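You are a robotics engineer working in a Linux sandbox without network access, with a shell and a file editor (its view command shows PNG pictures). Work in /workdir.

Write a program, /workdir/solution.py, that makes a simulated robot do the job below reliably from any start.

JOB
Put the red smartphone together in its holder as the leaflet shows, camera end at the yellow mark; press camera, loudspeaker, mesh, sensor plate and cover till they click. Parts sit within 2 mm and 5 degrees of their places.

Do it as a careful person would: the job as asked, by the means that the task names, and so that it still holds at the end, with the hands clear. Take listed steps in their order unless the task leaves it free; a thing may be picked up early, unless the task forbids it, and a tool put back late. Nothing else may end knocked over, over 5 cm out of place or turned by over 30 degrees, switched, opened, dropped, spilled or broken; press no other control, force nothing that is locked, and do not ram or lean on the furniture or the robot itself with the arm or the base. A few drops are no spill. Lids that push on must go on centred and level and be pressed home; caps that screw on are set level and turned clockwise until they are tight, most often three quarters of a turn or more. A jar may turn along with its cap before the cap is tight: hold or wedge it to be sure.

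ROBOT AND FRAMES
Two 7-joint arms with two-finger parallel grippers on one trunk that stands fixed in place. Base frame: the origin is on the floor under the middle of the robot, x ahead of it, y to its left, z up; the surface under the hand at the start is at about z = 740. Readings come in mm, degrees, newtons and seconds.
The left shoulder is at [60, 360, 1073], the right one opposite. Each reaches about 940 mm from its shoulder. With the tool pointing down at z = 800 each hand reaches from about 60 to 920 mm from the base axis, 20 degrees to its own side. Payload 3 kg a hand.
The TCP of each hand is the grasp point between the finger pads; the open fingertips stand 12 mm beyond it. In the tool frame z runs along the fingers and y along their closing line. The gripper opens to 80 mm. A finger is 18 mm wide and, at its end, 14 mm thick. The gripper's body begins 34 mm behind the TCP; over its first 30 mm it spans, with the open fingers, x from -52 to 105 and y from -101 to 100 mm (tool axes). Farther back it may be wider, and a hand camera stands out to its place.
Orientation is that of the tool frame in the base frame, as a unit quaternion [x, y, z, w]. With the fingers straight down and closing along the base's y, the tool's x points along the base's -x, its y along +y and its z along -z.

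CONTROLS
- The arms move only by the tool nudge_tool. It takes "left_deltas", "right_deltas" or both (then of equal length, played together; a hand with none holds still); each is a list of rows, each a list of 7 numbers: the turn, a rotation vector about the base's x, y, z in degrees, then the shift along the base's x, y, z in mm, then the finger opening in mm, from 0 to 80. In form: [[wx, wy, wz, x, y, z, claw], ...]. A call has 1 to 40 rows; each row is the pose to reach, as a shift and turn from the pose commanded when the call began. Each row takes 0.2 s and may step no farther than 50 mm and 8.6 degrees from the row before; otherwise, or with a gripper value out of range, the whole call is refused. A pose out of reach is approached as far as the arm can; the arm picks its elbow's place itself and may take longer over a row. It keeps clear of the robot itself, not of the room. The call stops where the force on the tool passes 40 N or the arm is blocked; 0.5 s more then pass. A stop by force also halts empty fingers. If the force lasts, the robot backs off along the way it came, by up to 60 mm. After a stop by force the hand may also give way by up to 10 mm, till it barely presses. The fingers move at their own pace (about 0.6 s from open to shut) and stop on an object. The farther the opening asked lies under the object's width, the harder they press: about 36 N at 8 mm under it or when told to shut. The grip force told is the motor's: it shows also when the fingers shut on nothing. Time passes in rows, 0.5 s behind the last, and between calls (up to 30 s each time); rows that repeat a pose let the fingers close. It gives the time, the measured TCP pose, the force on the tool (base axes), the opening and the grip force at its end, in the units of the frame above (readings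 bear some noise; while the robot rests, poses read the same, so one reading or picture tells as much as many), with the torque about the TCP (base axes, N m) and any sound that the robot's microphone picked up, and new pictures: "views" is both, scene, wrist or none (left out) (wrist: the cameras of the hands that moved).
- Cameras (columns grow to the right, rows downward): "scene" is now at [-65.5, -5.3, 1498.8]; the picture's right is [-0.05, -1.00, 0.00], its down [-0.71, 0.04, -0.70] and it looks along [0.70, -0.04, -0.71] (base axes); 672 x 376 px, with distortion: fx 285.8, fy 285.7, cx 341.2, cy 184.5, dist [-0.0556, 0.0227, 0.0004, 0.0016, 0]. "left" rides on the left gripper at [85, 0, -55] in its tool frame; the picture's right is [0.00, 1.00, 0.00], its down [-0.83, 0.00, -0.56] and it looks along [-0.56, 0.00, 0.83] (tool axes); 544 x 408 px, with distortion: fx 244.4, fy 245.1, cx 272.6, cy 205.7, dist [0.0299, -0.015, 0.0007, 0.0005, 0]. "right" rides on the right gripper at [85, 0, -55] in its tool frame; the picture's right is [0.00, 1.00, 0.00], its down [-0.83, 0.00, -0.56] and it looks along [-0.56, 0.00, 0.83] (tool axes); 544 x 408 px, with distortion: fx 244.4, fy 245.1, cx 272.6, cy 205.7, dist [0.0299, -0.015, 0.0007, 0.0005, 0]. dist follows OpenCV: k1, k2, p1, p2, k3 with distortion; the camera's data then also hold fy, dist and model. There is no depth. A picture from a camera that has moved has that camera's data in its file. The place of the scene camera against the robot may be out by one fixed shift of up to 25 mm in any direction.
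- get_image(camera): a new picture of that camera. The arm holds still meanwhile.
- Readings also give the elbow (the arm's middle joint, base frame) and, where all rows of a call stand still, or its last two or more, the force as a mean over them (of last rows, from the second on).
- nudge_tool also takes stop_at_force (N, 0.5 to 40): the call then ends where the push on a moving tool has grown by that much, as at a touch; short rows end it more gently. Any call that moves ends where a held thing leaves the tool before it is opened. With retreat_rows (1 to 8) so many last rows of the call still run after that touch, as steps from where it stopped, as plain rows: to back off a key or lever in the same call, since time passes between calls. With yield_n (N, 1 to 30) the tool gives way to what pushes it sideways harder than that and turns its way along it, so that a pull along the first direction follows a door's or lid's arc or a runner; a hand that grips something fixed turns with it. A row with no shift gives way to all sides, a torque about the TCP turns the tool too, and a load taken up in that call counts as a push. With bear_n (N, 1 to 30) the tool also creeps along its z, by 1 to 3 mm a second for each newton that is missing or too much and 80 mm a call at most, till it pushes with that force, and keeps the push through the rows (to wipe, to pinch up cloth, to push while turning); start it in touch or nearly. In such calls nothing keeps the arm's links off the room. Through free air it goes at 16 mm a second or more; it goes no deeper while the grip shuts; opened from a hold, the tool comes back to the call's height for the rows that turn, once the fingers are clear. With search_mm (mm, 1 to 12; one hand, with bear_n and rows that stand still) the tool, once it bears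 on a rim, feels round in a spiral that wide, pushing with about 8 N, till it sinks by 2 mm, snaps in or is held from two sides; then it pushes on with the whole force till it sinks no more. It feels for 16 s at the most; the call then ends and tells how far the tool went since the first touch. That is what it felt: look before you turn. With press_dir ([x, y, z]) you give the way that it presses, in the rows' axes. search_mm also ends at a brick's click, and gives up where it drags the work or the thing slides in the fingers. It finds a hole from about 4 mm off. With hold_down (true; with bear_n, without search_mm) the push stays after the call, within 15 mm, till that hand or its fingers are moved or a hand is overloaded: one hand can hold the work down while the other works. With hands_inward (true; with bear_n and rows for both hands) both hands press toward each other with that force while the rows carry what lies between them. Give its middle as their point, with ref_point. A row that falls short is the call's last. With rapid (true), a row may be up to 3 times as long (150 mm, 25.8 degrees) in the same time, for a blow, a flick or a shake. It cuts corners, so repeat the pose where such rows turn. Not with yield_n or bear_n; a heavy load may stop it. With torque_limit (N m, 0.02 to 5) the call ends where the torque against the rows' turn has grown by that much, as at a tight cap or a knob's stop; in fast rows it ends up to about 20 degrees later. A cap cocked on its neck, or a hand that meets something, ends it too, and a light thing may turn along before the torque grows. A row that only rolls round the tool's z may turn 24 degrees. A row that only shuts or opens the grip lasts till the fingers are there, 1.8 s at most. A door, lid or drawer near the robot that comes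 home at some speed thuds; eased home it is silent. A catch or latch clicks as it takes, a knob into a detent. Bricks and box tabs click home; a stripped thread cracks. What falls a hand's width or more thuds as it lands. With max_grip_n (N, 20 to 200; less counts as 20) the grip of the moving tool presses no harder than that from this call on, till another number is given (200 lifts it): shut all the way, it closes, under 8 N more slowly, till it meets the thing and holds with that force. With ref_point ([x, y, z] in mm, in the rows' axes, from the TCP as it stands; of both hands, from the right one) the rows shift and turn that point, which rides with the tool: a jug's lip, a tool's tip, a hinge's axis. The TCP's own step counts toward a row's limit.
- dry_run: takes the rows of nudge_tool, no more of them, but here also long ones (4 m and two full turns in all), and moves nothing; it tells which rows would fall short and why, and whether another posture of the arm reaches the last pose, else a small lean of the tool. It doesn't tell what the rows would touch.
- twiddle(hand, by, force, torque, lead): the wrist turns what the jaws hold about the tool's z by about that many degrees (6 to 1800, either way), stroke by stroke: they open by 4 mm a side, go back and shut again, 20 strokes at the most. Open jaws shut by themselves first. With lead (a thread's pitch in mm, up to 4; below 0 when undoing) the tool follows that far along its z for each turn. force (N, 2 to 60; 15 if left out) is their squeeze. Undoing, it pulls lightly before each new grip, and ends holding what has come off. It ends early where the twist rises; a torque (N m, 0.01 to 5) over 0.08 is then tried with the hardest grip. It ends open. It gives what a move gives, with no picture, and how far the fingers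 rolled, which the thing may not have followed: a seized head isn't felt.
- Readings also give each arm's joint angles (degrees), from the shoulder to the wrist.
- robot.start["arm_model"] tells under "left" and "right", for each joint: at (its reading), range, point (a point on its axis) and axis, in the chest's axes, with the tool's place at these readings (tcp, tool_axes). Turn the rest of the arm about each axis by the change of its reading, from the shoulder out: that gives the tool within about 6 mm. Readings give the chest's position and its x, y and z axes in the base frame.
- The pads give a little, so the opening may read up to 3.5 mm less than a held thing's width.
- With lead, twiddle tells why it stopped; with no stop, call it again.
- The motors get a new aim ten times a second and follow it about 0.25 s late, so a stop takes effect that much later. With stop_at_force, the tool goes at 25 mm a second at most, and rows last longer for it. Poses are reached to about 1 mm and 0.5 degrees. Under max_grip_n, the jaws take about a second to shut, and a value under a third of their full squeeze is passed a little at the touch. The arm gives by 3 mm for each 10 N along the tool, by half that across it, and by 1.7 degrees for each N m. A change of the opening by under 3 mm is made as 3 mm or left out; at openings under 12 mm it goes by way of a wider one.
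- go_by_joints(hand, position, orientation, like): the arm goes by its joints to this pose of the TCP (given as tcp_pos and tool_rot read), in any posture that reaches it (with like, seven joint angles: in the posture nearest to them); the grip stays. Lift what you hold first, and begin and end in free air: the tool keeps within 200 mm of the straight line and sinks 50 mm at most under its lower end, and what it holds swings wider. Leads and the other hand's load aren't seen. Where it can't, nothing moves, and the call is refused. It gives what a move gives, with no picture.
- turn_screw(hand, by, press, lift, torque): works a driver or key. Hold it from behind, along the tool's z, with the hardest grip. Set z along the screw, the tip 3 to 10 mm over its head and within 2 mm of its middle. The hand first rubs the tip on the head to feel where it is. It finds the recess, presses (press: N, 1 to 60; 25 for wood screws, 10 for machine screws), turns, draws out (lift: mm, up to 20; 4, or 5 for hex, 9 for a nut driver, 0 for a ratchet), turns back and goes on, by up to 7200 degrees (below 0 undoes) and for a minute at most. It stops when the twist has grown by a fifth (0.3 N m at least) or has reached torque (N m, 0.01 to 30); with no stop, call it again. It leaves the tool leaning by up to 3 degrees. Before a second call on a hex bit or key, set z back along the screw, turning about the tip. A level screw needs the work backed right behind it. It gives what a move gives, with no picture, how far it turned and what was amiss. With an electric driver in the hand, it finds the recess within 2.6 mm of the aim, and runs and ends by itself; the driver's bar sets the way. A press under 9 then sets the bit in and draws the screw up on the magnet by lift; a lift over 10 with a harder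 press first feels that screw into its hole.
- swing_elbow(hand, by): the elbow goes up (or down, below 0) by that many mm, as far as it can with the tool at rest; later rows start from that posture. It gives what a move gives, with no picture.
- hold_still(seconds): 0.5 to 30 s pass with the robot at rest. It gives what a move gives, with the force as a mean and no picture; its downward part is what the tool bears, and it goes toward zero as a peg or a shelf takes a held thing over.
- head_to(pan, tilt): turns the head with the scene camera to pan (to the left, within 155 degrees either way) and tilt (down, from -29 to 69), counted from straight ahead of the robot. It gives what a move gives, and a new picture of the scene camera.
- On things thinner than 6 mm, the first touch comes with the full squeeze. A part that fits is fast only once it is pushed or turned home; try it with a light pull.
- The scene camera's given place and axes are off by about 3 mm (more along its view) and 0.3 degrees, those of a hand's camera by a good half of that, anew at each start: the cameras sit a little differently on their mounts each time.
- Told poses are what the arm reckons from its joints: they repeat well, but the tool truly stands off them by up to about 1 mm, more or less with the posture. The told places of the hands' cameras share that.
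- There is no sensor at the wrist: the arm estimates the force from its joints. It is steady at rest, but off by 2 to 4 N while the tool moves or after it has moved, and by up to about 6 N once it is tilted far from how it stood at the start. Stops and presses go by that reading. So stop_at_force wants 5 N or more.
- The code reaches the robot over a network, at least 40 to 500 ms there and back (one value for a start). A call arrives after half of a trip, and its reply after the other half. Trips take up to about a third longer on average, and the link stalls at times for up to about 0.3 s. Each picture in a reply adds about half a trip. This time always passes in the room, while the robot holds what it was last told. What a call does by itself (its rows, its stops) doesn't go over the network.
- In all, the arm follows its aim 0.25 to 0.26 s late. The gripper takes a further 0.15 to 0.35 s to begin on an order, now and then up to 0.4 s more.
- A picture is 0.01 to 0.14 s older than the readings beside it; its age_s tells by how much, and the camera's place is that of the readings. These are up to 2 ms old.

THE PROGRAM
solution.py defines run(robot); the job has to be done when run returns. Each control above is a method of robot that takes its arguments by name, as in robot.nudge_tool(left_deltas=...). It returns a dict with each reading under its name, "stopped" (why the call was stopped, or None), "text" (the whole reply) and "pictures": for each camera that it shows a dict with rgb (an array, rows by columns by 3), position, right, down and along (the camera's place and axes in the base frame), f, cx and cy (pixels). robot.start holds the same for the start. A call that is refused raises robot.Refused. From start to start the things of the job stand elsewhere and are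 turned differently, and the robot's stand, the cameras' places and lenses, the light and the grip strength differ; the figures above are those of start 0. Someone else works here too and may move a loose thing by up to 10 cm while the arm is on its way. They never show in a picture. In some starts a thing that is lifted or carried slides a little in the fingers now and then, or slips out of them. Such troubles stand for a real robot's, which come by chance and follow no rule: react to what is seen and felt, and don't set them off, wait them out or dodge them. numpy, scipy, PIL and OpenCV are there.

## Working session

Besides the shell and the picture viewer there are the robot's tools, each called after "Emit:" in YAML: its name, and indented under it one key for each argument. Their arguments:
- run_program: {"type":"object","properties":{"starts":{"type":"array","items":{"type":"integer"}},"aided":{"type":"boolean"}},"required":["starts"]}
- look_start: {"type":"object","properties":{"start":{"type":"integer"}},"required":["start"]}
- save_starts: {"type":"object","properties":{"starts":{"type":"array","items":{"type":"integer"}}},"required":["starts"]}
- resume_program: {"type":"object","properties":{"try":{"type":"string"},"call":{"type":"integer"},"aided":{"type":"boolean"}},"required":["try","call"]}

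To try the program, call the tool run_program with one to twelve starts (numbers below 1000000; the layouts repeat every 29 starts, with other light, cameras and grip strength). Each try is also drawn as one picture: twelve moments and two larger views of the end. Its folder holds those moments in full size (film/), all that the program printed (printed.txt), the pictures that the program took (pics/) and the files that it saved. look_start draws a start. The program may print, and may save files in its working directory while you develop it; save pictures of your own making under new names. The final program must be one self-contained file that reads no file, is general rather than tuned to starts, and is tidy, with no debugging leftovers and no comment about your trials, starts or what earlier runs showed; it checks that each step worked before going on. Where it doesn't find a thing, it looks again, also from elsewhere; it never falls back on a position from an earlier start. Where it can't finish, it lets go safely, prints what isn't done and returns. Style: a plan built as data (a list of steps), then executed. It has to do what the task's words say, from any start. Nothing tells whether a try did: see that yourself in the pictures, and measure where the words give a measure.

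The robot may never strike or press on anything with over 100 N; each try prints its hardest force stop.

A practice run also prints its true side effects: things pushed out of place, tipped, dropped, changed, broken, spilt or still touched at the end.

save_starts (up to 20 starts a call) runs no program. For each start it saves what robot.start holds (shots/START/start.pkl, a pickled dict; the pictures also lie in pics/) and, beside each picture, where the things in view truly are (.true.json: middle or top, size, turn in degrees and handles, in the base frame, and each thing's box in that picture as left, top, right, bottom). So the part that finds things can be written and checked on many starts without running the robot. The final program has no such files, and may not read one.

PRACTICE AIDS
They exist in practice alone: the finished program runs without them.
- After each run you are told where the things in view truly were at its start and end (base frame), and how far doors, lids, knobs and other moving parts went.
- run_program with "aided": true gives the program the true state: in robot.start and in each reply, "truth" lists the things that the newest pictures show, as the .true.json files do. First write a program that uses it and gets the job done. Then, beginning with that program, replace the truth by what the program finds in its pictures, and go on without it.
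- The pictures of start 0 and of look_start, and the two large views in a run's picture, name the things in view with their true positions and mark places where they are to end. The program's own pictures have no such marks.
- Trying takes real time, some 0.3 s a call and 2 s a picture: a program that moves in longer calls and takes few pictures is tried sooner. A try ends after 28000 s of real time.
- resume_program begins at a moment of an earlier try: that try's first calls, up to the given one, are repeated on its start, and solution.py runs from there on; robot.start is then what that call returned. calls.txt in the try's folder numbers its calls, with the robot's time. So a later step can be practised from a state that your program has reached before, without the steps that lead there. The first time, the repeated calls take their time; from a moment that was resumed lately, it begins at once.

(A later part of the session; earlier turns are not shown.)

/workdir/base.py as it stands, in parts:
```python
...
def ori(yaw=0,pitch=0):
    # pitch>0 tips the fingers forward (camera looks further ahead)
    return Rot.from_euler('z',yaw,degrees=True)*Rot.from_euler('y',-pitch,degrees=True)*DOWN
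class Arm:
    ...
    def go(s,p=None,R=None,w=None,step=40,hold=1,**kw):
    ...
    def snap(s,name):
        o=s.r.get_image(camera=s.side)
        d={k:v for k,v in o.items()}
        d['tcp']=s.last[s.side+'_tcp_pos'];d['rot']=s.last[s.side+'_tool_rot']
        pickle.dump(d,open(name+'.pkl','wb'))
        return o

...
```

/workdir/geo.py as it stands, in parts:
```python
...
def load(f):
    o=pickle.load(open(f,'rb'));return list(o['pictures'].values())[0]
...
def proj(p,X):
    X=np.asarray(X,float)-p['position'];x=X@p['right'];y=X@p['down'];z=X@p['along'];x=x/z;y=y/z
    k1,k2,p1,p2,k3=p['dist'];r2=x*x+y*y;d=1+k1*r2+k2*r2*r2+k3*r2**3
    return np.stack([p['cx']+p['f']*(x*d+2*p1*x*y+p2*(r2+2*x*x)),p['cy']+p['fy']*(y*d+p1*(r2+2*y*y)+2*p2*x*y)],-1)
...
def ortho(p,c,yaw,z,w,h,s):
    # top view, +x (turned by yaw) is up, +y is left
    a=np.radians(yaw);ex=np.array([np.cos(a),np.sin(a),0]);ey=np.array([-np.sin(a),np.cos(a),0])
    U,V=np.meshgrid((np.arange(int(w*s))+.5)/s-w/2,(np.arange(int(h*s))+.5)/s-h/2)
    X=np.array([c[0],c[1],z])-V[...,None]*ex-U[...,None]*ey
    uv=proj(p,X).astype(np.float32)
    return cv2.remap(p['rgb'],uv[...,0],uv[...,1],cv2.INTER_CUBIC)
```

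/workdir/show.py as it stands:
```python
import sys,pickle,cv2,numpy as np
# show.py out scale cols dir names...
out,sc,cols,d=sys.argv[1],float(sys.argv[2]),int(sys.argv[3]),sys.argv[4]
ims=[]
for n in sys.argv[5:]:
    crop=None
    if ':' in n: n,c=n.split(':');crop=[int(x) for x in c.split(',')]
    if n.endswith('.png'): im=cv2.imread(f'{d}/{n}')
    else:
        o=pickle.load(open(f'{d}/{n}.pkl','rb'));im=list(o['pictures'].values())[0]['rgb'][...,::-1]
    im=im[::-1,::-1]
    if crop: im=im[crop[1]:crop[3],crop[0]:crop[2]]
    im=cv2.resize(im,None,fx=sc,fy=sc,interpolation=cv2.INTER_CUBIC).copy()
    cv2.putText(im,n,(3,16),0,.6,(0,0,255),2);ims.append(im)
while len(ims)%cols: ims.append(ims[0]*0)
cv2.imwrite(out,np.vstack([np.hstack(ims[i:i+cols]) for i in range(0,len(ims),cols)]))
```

View /workdir/m.png

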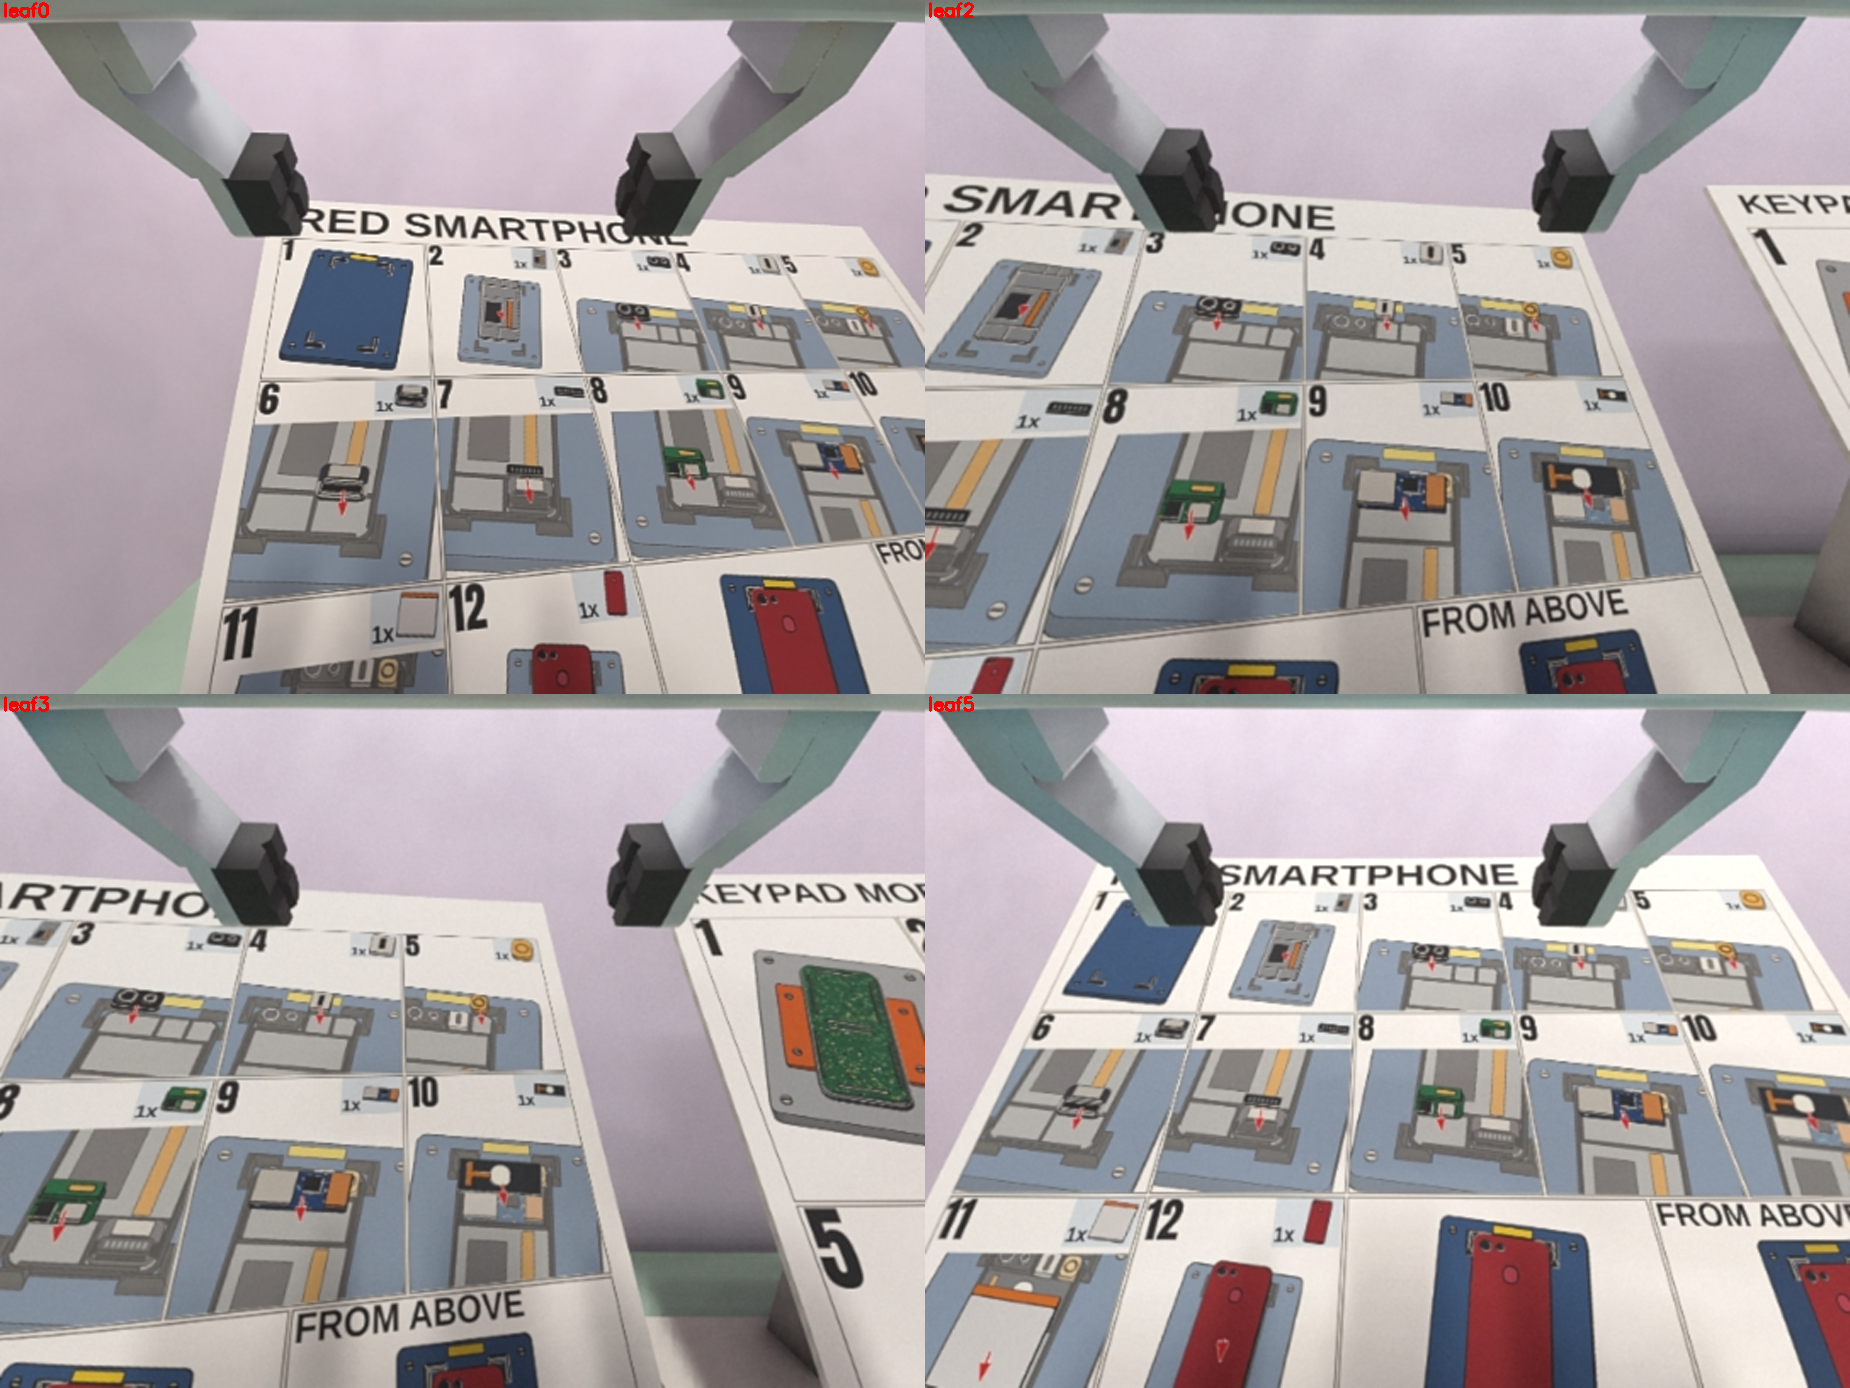

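View /workdir/m2.png

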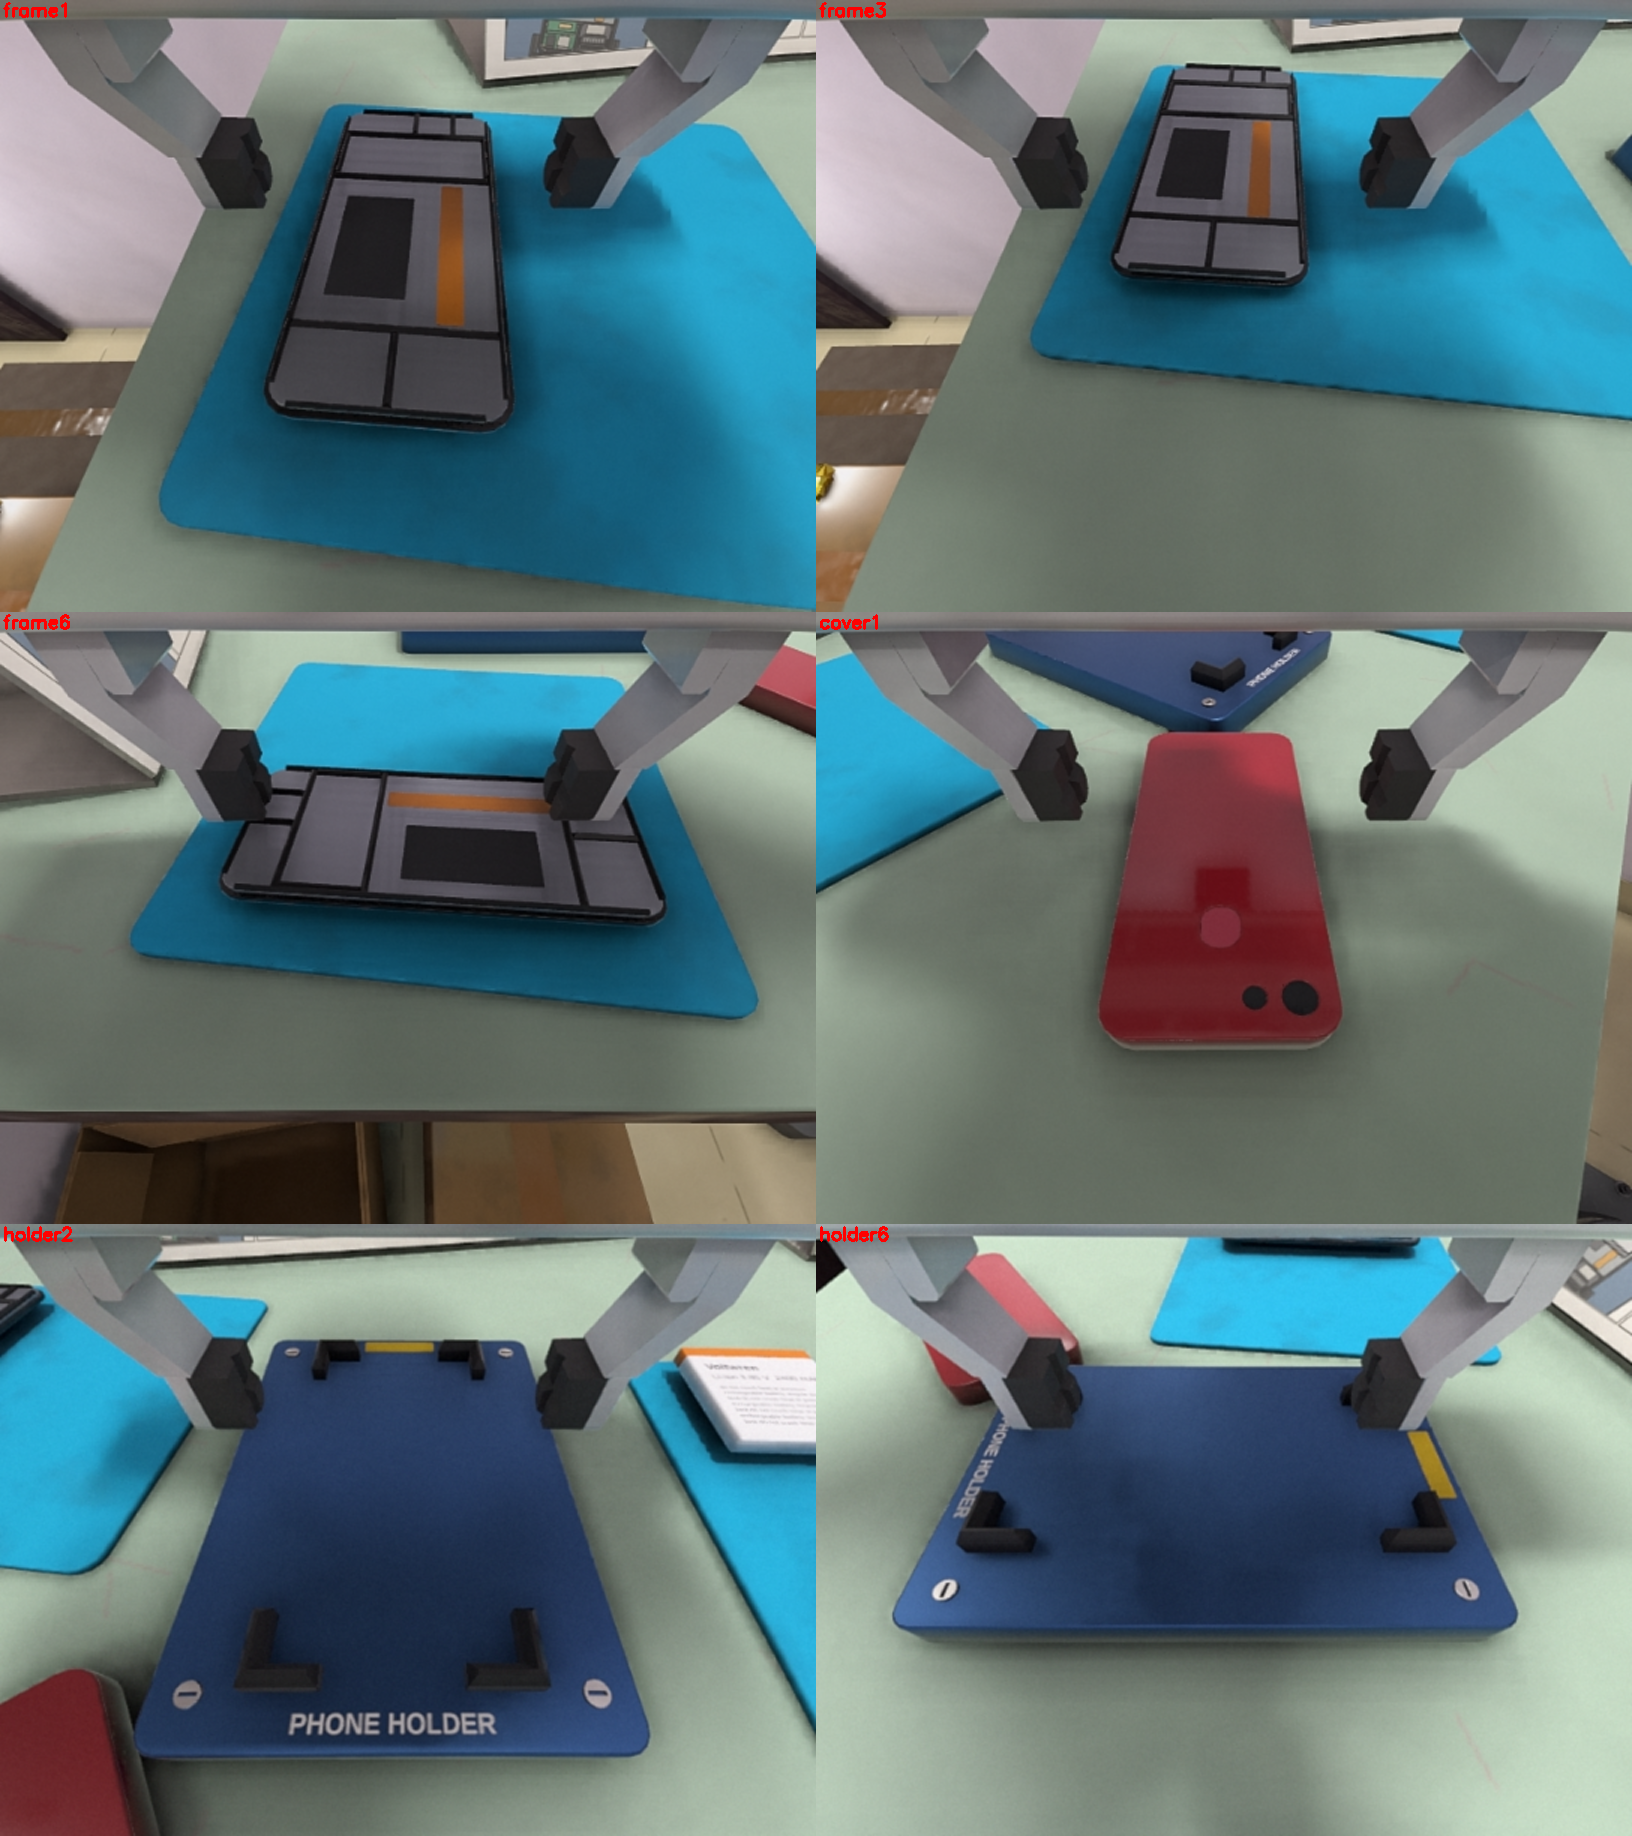

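```bash
cd /workdir; R=runs/005_start0; python3 show.py m.png 4 2 $R fing40:180,60,364,160 fing0:180,60,364,160; cat > grid.py <<'E'
from geo import *
def grid(im,w,h,s,step=10,lab=''):
    im=im.copy()
    for k in range(-20,21):
        x=int(round((w/2+k*step)*s));y=int(round((h/2-k*step)*s))
        if 0<=x<im.shape[1]:
            cv2.line(im,(x,0),(x,8),(255,255,0));cv2.putText(im,str(k*step),(x-8,20),0,.35,(255,255,0))
        if 0<=y<im.shape[0]:
            cv2.line(im,(0,y),(8,y),(255,255,0));cv2.putText(im,str(k*step),(9,y+4),0,.35,(255,255,0))
    cv2.putText(im,lab,(30,40),0,.5,(255,0,0),1)
    return im
def gam(im,g=.6): return (255*(im/255.)**g).astype(np.uint8)
E
python3 -c "
from grid import *
ims=[grid(gam(ortho(load('$R/'+n+'.pkl'),(814,185),-5,753,76,140,6)),76,140,6,lab=n) for n in ['frame1','frame2','frame4','frame7']]
cv2.imwrite('m2.png',np.hstack(ims)[...,::-1])
"
```

```text
(no output)
```

View /workdir/m.png

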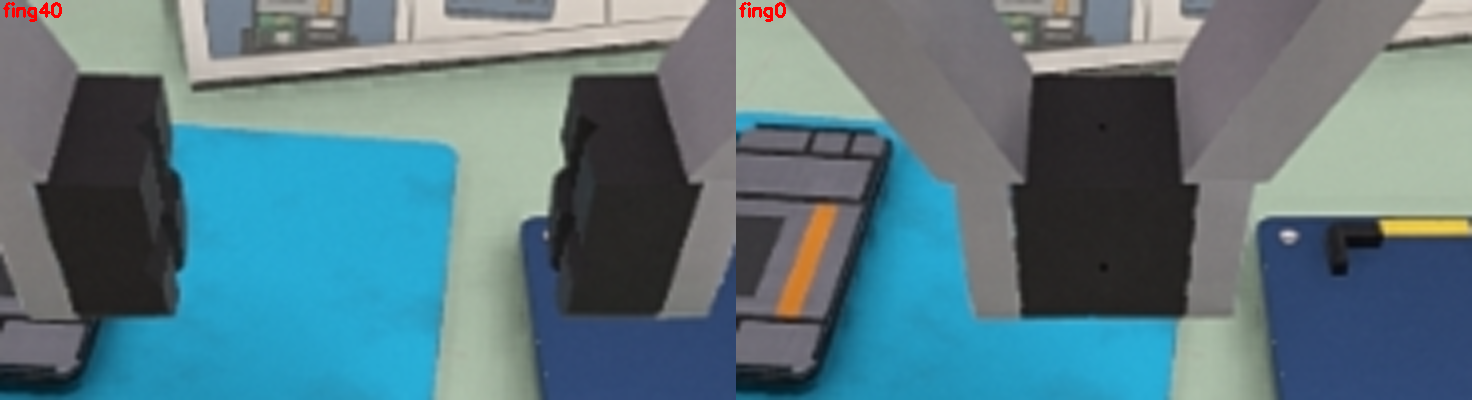

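View /workdir/m2.png

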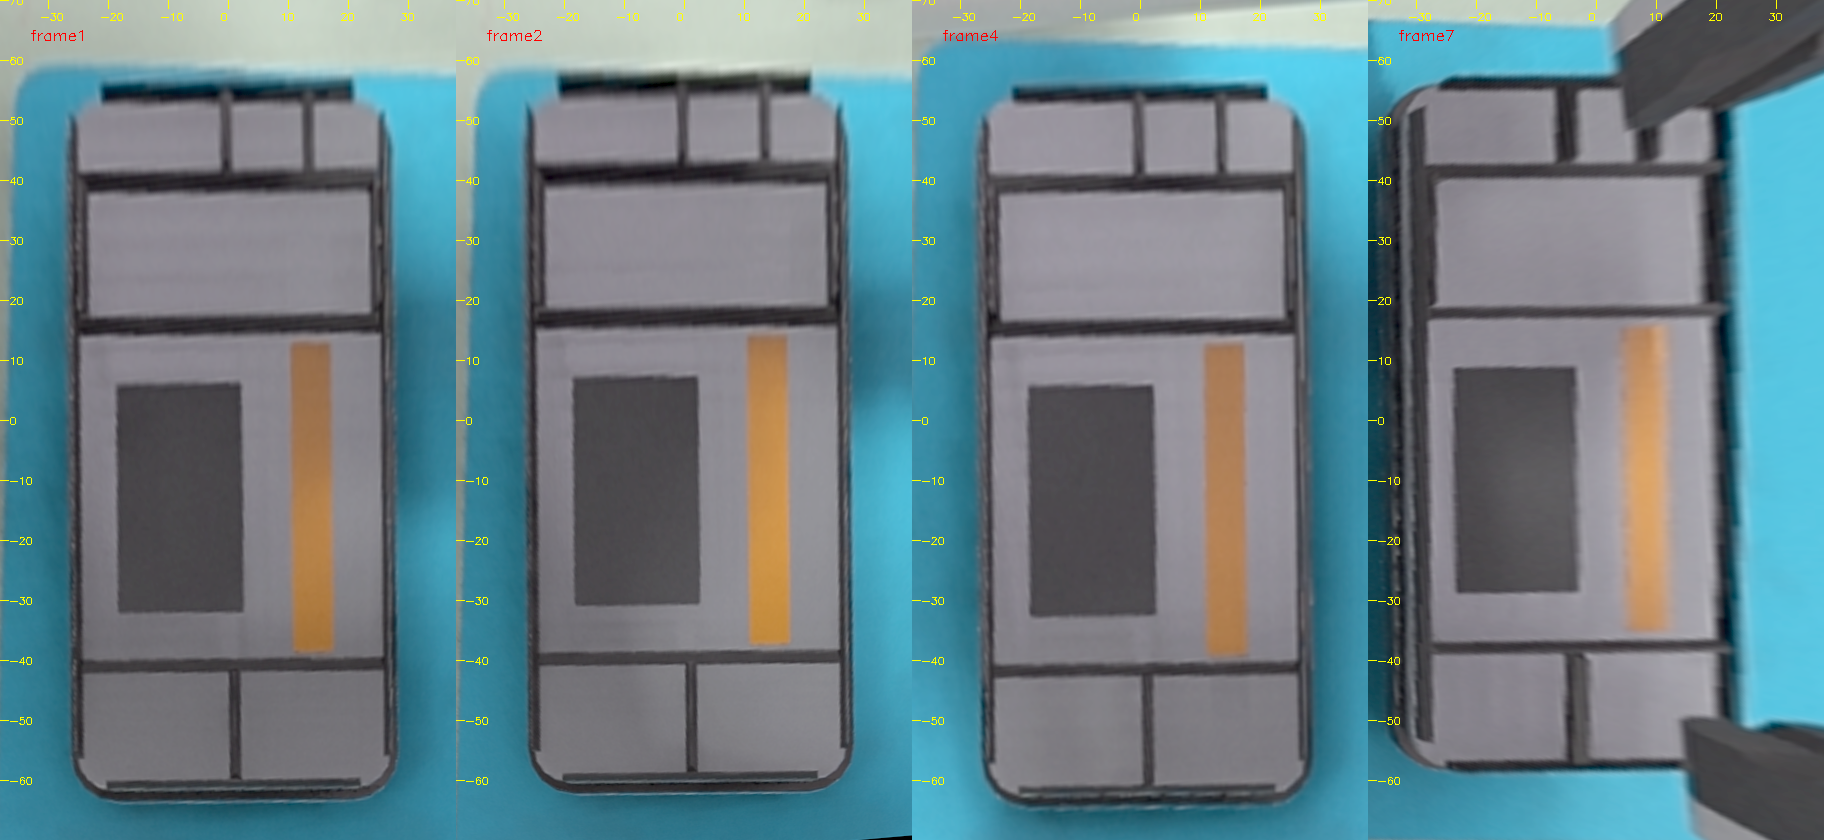

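```bash
cd /workdir; cat base.py > solution.py; cat >> solution.py <<'E'
def run(robot):
    L=Arm(robot,'left');Rr=Arm(robot,'right')
    L.go([600,330,1000])
    Rr.go([680,-214,900],ori())
    P=dict(board=(801,-255),plate=(747,-255),port=(695,-254),ear=(643,-254),motor=(593,-254),mesh=(599,-172),spk=(655,-172),cam=(711,-172),bat=(785,-173))
    for yaw in (0,90,-90):
        Rr.go([680,-214,800],ori(yaw))
        for n,(x,y) in P.items():
            for k,d in enumerate((0,60)):
                p=np.array([x+d*np.cos(np.radians(yaw)),y+d*np.sin(np.radians(yaw)),774])
                while np.hypot(p[0]-60,p[1]+360)>795: p[:2]-=np.array([np.cos(np.radians(yaw)),np.sin(np.radians(yaw))])*2
                Rr.go(p,ori(yaw),hold=2);Rr.snap(f'{n}_{yaw}_{k}')
    Rr.go([680,-214,850],ori(0))
    k=0
    for x,y,z,yaw,pi in [(700,-30,800,0,0),(750,-30,785,0,0),(790,-30,785,0,0),(820,-30,800,0,10),(770,-30,850,0,0),(750,-10,830,45,0),(740,0,830,90,0),(700,0,785,90,0),(750,-20,785,90,0),(780,-30,785,90,0),(730,0,830,135,0),(750,-60,830,-45,0),(750,-70,830,-90,0),(750,-70,785,-90,0)]:
        Rr.go([x,y,z],ori(yaw,pi),hold=2);Rr.snap(f'holder_{k}');k+=1
    Rr.go([680,-214,850],ori(0))
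    Rr.go([600,-300,1000],ori())
    k=0
    L.go([780,185,850],ori())
    for x,y,z,yaw,pi in [(780,185,772,0,0),(830,185,772,0,0),(860,185,775,0,10),(880,185,780,0,15),(814,165,800,-45,0),(814,150,775,-90,0),(780,140,772,-90,0),(780,185,772,-90,0),(830,185,772,-90,0),(835,160,780,-90,10),(790,160,790,-135,0),(814,205,800,45,0),(814,225,775,90,0),(840,245,772,90,0),(780,245,772,90,0)]:
        L.go([x,y,z],ori(yaw,pi),hold=2);L.snap(f'frame_{k}');k+=1
    L.go([700,150,850],ori())
    k=0
    for x,y,z,yaw,pi in [(650,78,790,0,0),(660,100,775,35,0),(630,78,775,-55,0),(660,40,775,-55,0),(620,40,790,-100,0),(600,50,775,-145,0)]:
        L.go([x,y,z],ori(yaw,pi),hold=2);L.snap(f'cover_{k}');k+=1
    L.go([600,300,1000],ori())
E
sed -i "s/    print(robot.start.get('truth'))//" solution.py
```

```text
(no output)
```

Emit:
run_program:
  starts: [0]

```text
start 0: the program ran to its end; ended at 182 s after 189 calls; force stops 0; side effects: none; picture: runs/006_start0/film.png
truly, at the start (base frame, mm): compact phone frame middle [814.0, 185.0, 752.0], turned -95.0 degrees; earpiece middle [643.0, -254.0, 752.0], turned -87.0 degrees; vibration motor middle [593.0, -254.0, 752.0], turned -93.0 degrees; charging port board middle [695.0, -254.0, 752.0], turned -93.0 degrees; small main board middle [801.0, -255.0, 752.0], turned -88.0 degrees; compact battery middle [785.0, -173.0, 753.0], turned -92.0 degrees; twin camera middle [711.0, -172.0, 753.0], turned -94.0 degrees; loudspeaker middle [655.0, -172.0, 752.0], turned -87.0 degrees; slotted speaker mesh middle [599.0, -172.0, 751.0], turned -90.0 degrees; fingerprint sensor plate middle [747.0, -255.0, 750.0], turned -92.0 degrees; compact back cover middle [630.0, 78.0, 745.0], turned 35.0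 degrees; new small screen middle [640.0, -370.0, 752.0], turned -90.0 degrees; parts mat middle [728.0, -370.0, 745.0], turned -90.0 degrees; parts mat middle [695.0, -214.0, 745.0], turned -90.0 degrees; keypad middle [712.0, -505.0, 762.0], turned -90.0 degrees; front cover middle [738.0, -505.0, 760.0], turned -90.0 degrees
truly, at the end (base frame, mm): compact phone frame middle [814.0, 185.0, 752.0], turned -95.0 degrees; earpiece middle [643.0, -254.0, 752.0], turned -87.0 degrees; vibration motor middle [593.0, -254.0, 752.0], turned -93.0 degrees; charging port board middle [695.0, -254.0, 752.0], turned -93.0 degrees; small main board middle [801.0, -255.0, 752.0], turned -88.0 degrees; compact battery middle [785.0, -173.0, 753.0], turned -92.0 degrees; twin camera middle [711.0, -172.0, 753.0], turned -94.0 degrees; loudspeaker middle [655.0, -172.0, 752.0], turned -87.0 degrees; slotted speaker mesh middle [599.0, -172.0, 751.0], turned -90.0 degrees; fingerprint sensor plate middle [747.0, -255.0, 750.0], turned -92.0 degrees; compact back cover middle [630.0, 78.0, 745.0], turned 35.0 degrees; new small screen middle [640.0, -370.0, 752.0], turned -90.0 degrees; parts mat middle [695.0, -214.0, 745.0], turned -90.0 degrees; parts mat middle [728.0, -370.0, 745.0], turned -90.0 degrees; keypad middle [712.0, -505.0, 762.0], turned -90.0 degrees; front cover middle [738.0, -505.0, 760.0], turned -90.0 degrees
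750. -70. 785.] at [750.1 -70.6 784. ] F [-0.5, 0.3, -0.8] w 80.0 0.1 None
right t 128.8 cmd [ 680. -214.  850.] at [ 679.9 -213.9  850.1] F [0.6, -1.4, -1.1] w 80.0 0.2 None
right t 130.6 cmd [ 600. -300. 1000.] at [ 599.6 -300.5  999.9] F [1.3, 1.1, -0.9] w 80.0 0.1 None
left t 132.8 cmd [780. 185. 850.] at [779.7 184.7 850. ] F [-0.6, -2.5, 0.1] w 80.0 0.1 None
left t 134.1 cmd [780. 185. 772.] at [780.1 185.  771.9] F [0.2, -0.2, 0.9] w 80.0 0.0 None
left t 135.5 cmd [830. 185. 772.] at [830.2 184.8 772.4] F [-1.3, -1.9, 0.4] w 80.0 0.1 None
left t 137.0 cmd [860. 185. 775.] at [859.6 184.7 775.1] F [-0.4, -0.1, -2.3] w 80.0 0.1 None
left t 138.2 cmd [880. 185. 780.] at [879.8 184.9 780.3] F [0.5, -0.6, 0.4] w 80.0 0.1 None
left t 140.6 cmd [814. 165. 800.] at [814.  165.4 799.9] F [1.1, -1.7, 0.0] w 80.0 0.1 None
left t 142.8 cmd [814. 150. 775.] at [813.9 150.  774.5] F [1.8, -0.5, 0.4] w 80.0 0.1 None
left t 144.0 cmd [780. 140. 772.] at [779.6 139.8 772.2] F [0.6, -1.3, 0.8] w 80.0 0.0 None
left t 145.5 cmd [780. 185. 772.] at [779.7 184.8 772. ] F [1.8, -1.1, 1.9] w 80.0 0.1 None
left t 146.9 cmd [830. 185. 772.] at [830.  185.3 771.8] F [0.1, -0.6, 0.3] w 80.0 0.1 None
left t 148.3 cmd [835. 160. 780.] at [835.1 159.7 779.9] F [1.9, -0.4, -0.6] w 80.0 0.0 None
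left t 150.6 cmd [790. 160. 790.] at [790.  159.4 790.4] F [-1.1, -0.5, -0.8] w 80.0 0.1 None
left t 156.2 cmd [814. 205. 800.] at [813.6 205.  799.7] F [-0.6, -0.9, 1.0] w 80.0 0.1 None
left t 158.4 cmd [814. 225. 775.] at [813.8 225.  775.2] F [2.3, 0.0, 0.1] w 80.0 0.2 None
left t 159.7 cmd [840. 245. 772.] at [839.7 244.8 772.1] F [0.2, -0.6, -0.7] w 80.0 0.0 None
left t 161.1 cmd [780. 245. 772.] at [779.3 244.9 772.3] F [0.0, -0.9, 0.8] w 80.0 0.0 None
left t 164.4 cmd [700. 150. 850.] at [699.7 150.  849.8] F [0.7, 0.0, 0.2] w 80.0 0.1 None
left t 165.9 cmd [650.  78. 790.] at [650.   78.2 789.9] F [0.6, 0.0, 1.1] w 80.0 0.1 None
left t 167.9 cmd [660. 100. 775.] at [659.6 100.2 774.6] F [-1.1, -2.3, 1.2] w 80.0 0.1 None
left t 171.4 cmd [630.  78. 775.] at [629.9  77.7 774.9] F [1.1, 0.5, -0.3] w 80.0 0.0 None
left t 172.8 cmd [660.  40. 775.] at [660.   40.3 775. ] F [0.0, -0.4, -1.2] w 80.0 0.1 None
left t 175.0 cmd [620.  40. 790.] at [620.1  40.3 789.7] F [1.7, -0.3, -0.7] w 80.0 0.0 None
left t 177.3 cmd [600.  50. 775.] at [599.7  50.2 775. ] F [0.1, -1.5, -0.4] w 80.0 0.1 None
left t 181.9 cmd [ 600.  300. 1000.] at [ 600.   299.9 1000.6] F [-0.1, -1.8, -0.1] w 80.0 0.1 None
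```

```bash
cd /workdir; R=runs/006_start0; grep -A1 '!!' $R/printed.txt | cut -c1-200; cat > ba0.py <<'E'
from grid import *
from scipy.optimize import least_squares
from scipy.spatial.transform import Rotation as Rot
R='runs/006_start0/'
def corr(p,c):
    q=dict(p);M=np.stack([p['right'],p['down'],p['along']],1)
    q['position']=p['position']+M@c[:3];M=M@Rot.from_rotvec(c[3:6],degrees=True).as_matrix()
    q['right'],q['down'],q['along']=M.T
    if len(c)>6: q['f']=p['f']*(1+c[6]/100);q['fy']=p['fy']*(1+c[6]/100);q['cx']=p['cx']+c[7];q['cy']=p['cy']+c[8]
    return q
if __name__=='__main__':
  V=[load(R+f'holder_{k}.pkl') for k in range(14)]
  pts=np.array([[747+a*70,-30+b*41,752] for a in(-1,1) for b in(-1,1)],float)
  c=np.zeros(6)
  for it in range(3):
    obs=[]
    for i,p in enumerate(V):
        for j,X in enumerate(pts):
            q=corr(p,c);uv=proj(q,X)
            if not(10<uv[0]<534 and 10<uv[1]<265): continue
            w=24 if it==0 else 12
            o=ortho(q,X,0,X[2],w,w,5).astype(float)
            g=o[...,0];m=(g>(np.median(g)+g.max())/2).astype(np.uint8)
            m=cv2.morphologyEx(m,cv2.MORPH_CLOSE,np.ones((11,11)))
            n,l,st,ce=cv2.connectedComponentsWithStats(m)
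            for k in range(1,n):
                if 450<st[k,4]<1000 and abs(st[k,2]-st[k,3])<6:
                    Y=X+[w/2-(ce[k,1]+.5)/5,w/2-(ce[k,0]+.5)/5,0];obs.append((i,j,proj(q,Y)))
    def res(x):
        return np.concatenate([proj(corr(V[i],x[:6]),x[6:].reshape(4,3)[j])-uv for i,j,uv in obs]+[x[:3]/10,x[3:6]])
    s=least_squares(res,np.r_[c,pts.ravel()],loss='soft_l1');c=s.x[:6];pts=s.x[6:].reshape(4,3)
    print(len(obs),c.round(2),pts.round(2),np.std(s.fun))
  for (i,j,uv),r in zip(obs,s.fun.reshape(-1,2)): print(i,j,r.round(2),end='; ')
  np.save('cr.npy',c)
E
python3 ba0.py
```

```text
36 [-1.9   0.29 -3.07 -0.16 -0.09  0.12] [[679.34 -76.63 752.38]
 [679.45  15.81 752.42]
 [815.78 -76.67 752.32]
 [815.89  15.67 752.56]] 0.29376173694721713
34 [-1.89  0.21 -3.13 -0.19 -0.09  0.1 ] [[679.32 -76.66 752.36]
 [679.41  15.83 752.33]
 [815.82 -76.69 752.3 ]
 [815.91  15.72 752.48]] 0.288453249849877
34 [-1.88  0.2  -3.11 -0.19 -0.09  0.1 ] [[679.32 -76.65 752.35]
 [679.41  15.83 752.32]
 [815.81 -76.69 752.29]
 [815.91  15.72 752.48]] 0.29146018349898767
0 0 [-0.08  0.38]; 0 1 [-0.36  0.21]; 1 0 [ 0.2  -0.29]; 1 1 [-0.05 -0.16]; 3 2 [-0.16 -0.07]; 3 3 [-0.06 -0.02]; 4 0 [-0.18 -0.16]; 4 1 [ 0.03 -0.09]; 4 2 [0.29 0.07]; 4 3 [ 0.09 -0.03]; 5 1 [-0.21  0.02]; 5 2 [-0.74  0.04]; 6 0 [-0.07  0.14]; 6 1 [-0.17 -0.15]; 6 2 [-0.29  0.08]; 6 3 [-0.08  0.27]; 7 0 [0.35 0.39]; 8 0 [-0.55 -0.26]; 8 2 [ 0.55 -0.13]; 9 2 [-0.11  0.2 ]; 10 0 [ 0.49 -0.14]; 10 1 [ 0.16 -0.27]; 10 3 [ 0.34 -0.02]; 11 0 [-0.04  0.04]; 11 2 [ 0.27 -0.13]; 11 3 [0.29 0.02]; 12 0 [0.67 0.36]; 12 1 [ 0.71 -0.01]; 12 2 [0.46 0.12]; 12 3 [0.89 0.1 ]; 13 0 [-0.26  0.05]; 13 1 [-0.63 -0.23]; 13 2 [-0.39 -0.07]; 13 3 [-0.41 -0.01]; 
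```

```bash
cd /workdir; cat > o1.py <<'E'
from ba0 import *
c=np.load('cr.npy')
P=dict(board=(801,-255,2,754),plate=(747,-255,-2,753),port=(695,-254,-3,754),spk=(655,-172,3,755),cam=(711,-172,-4,757),mesh=(599,-172,0,753),ear=(643,-254,3,755),motor=(593,-254,-3,755))
def row(ns,w,h,s,vs):
    return np.vstack([np.hstack([grid(gam(ortho(corr(load(R+f'{n}_{v}.pkl'),c),P[n][:2],P[n][2],P[n][3],w,h,s),.55),w,h,s,5,n+v) for v in vs]) for n in ns])
a=row(['board','plate'],60,32,7.5,['0_1','0_0','90_1','90_0'])
b=row(['port','spk','cam'],36,28,12.5,['0_1','0_0','90_1','90_0'])
cv2.imwrite('m.png',np.vstack([a,b])[...,::-1])
b=row(['mesh','ear','motor'],30,22,12,['0_1','0_0','90_1','90_0'])
cv2.imwrite('m2.png',b[...,::-1])
E
python3 o1.py
```

```text
(no output)
```

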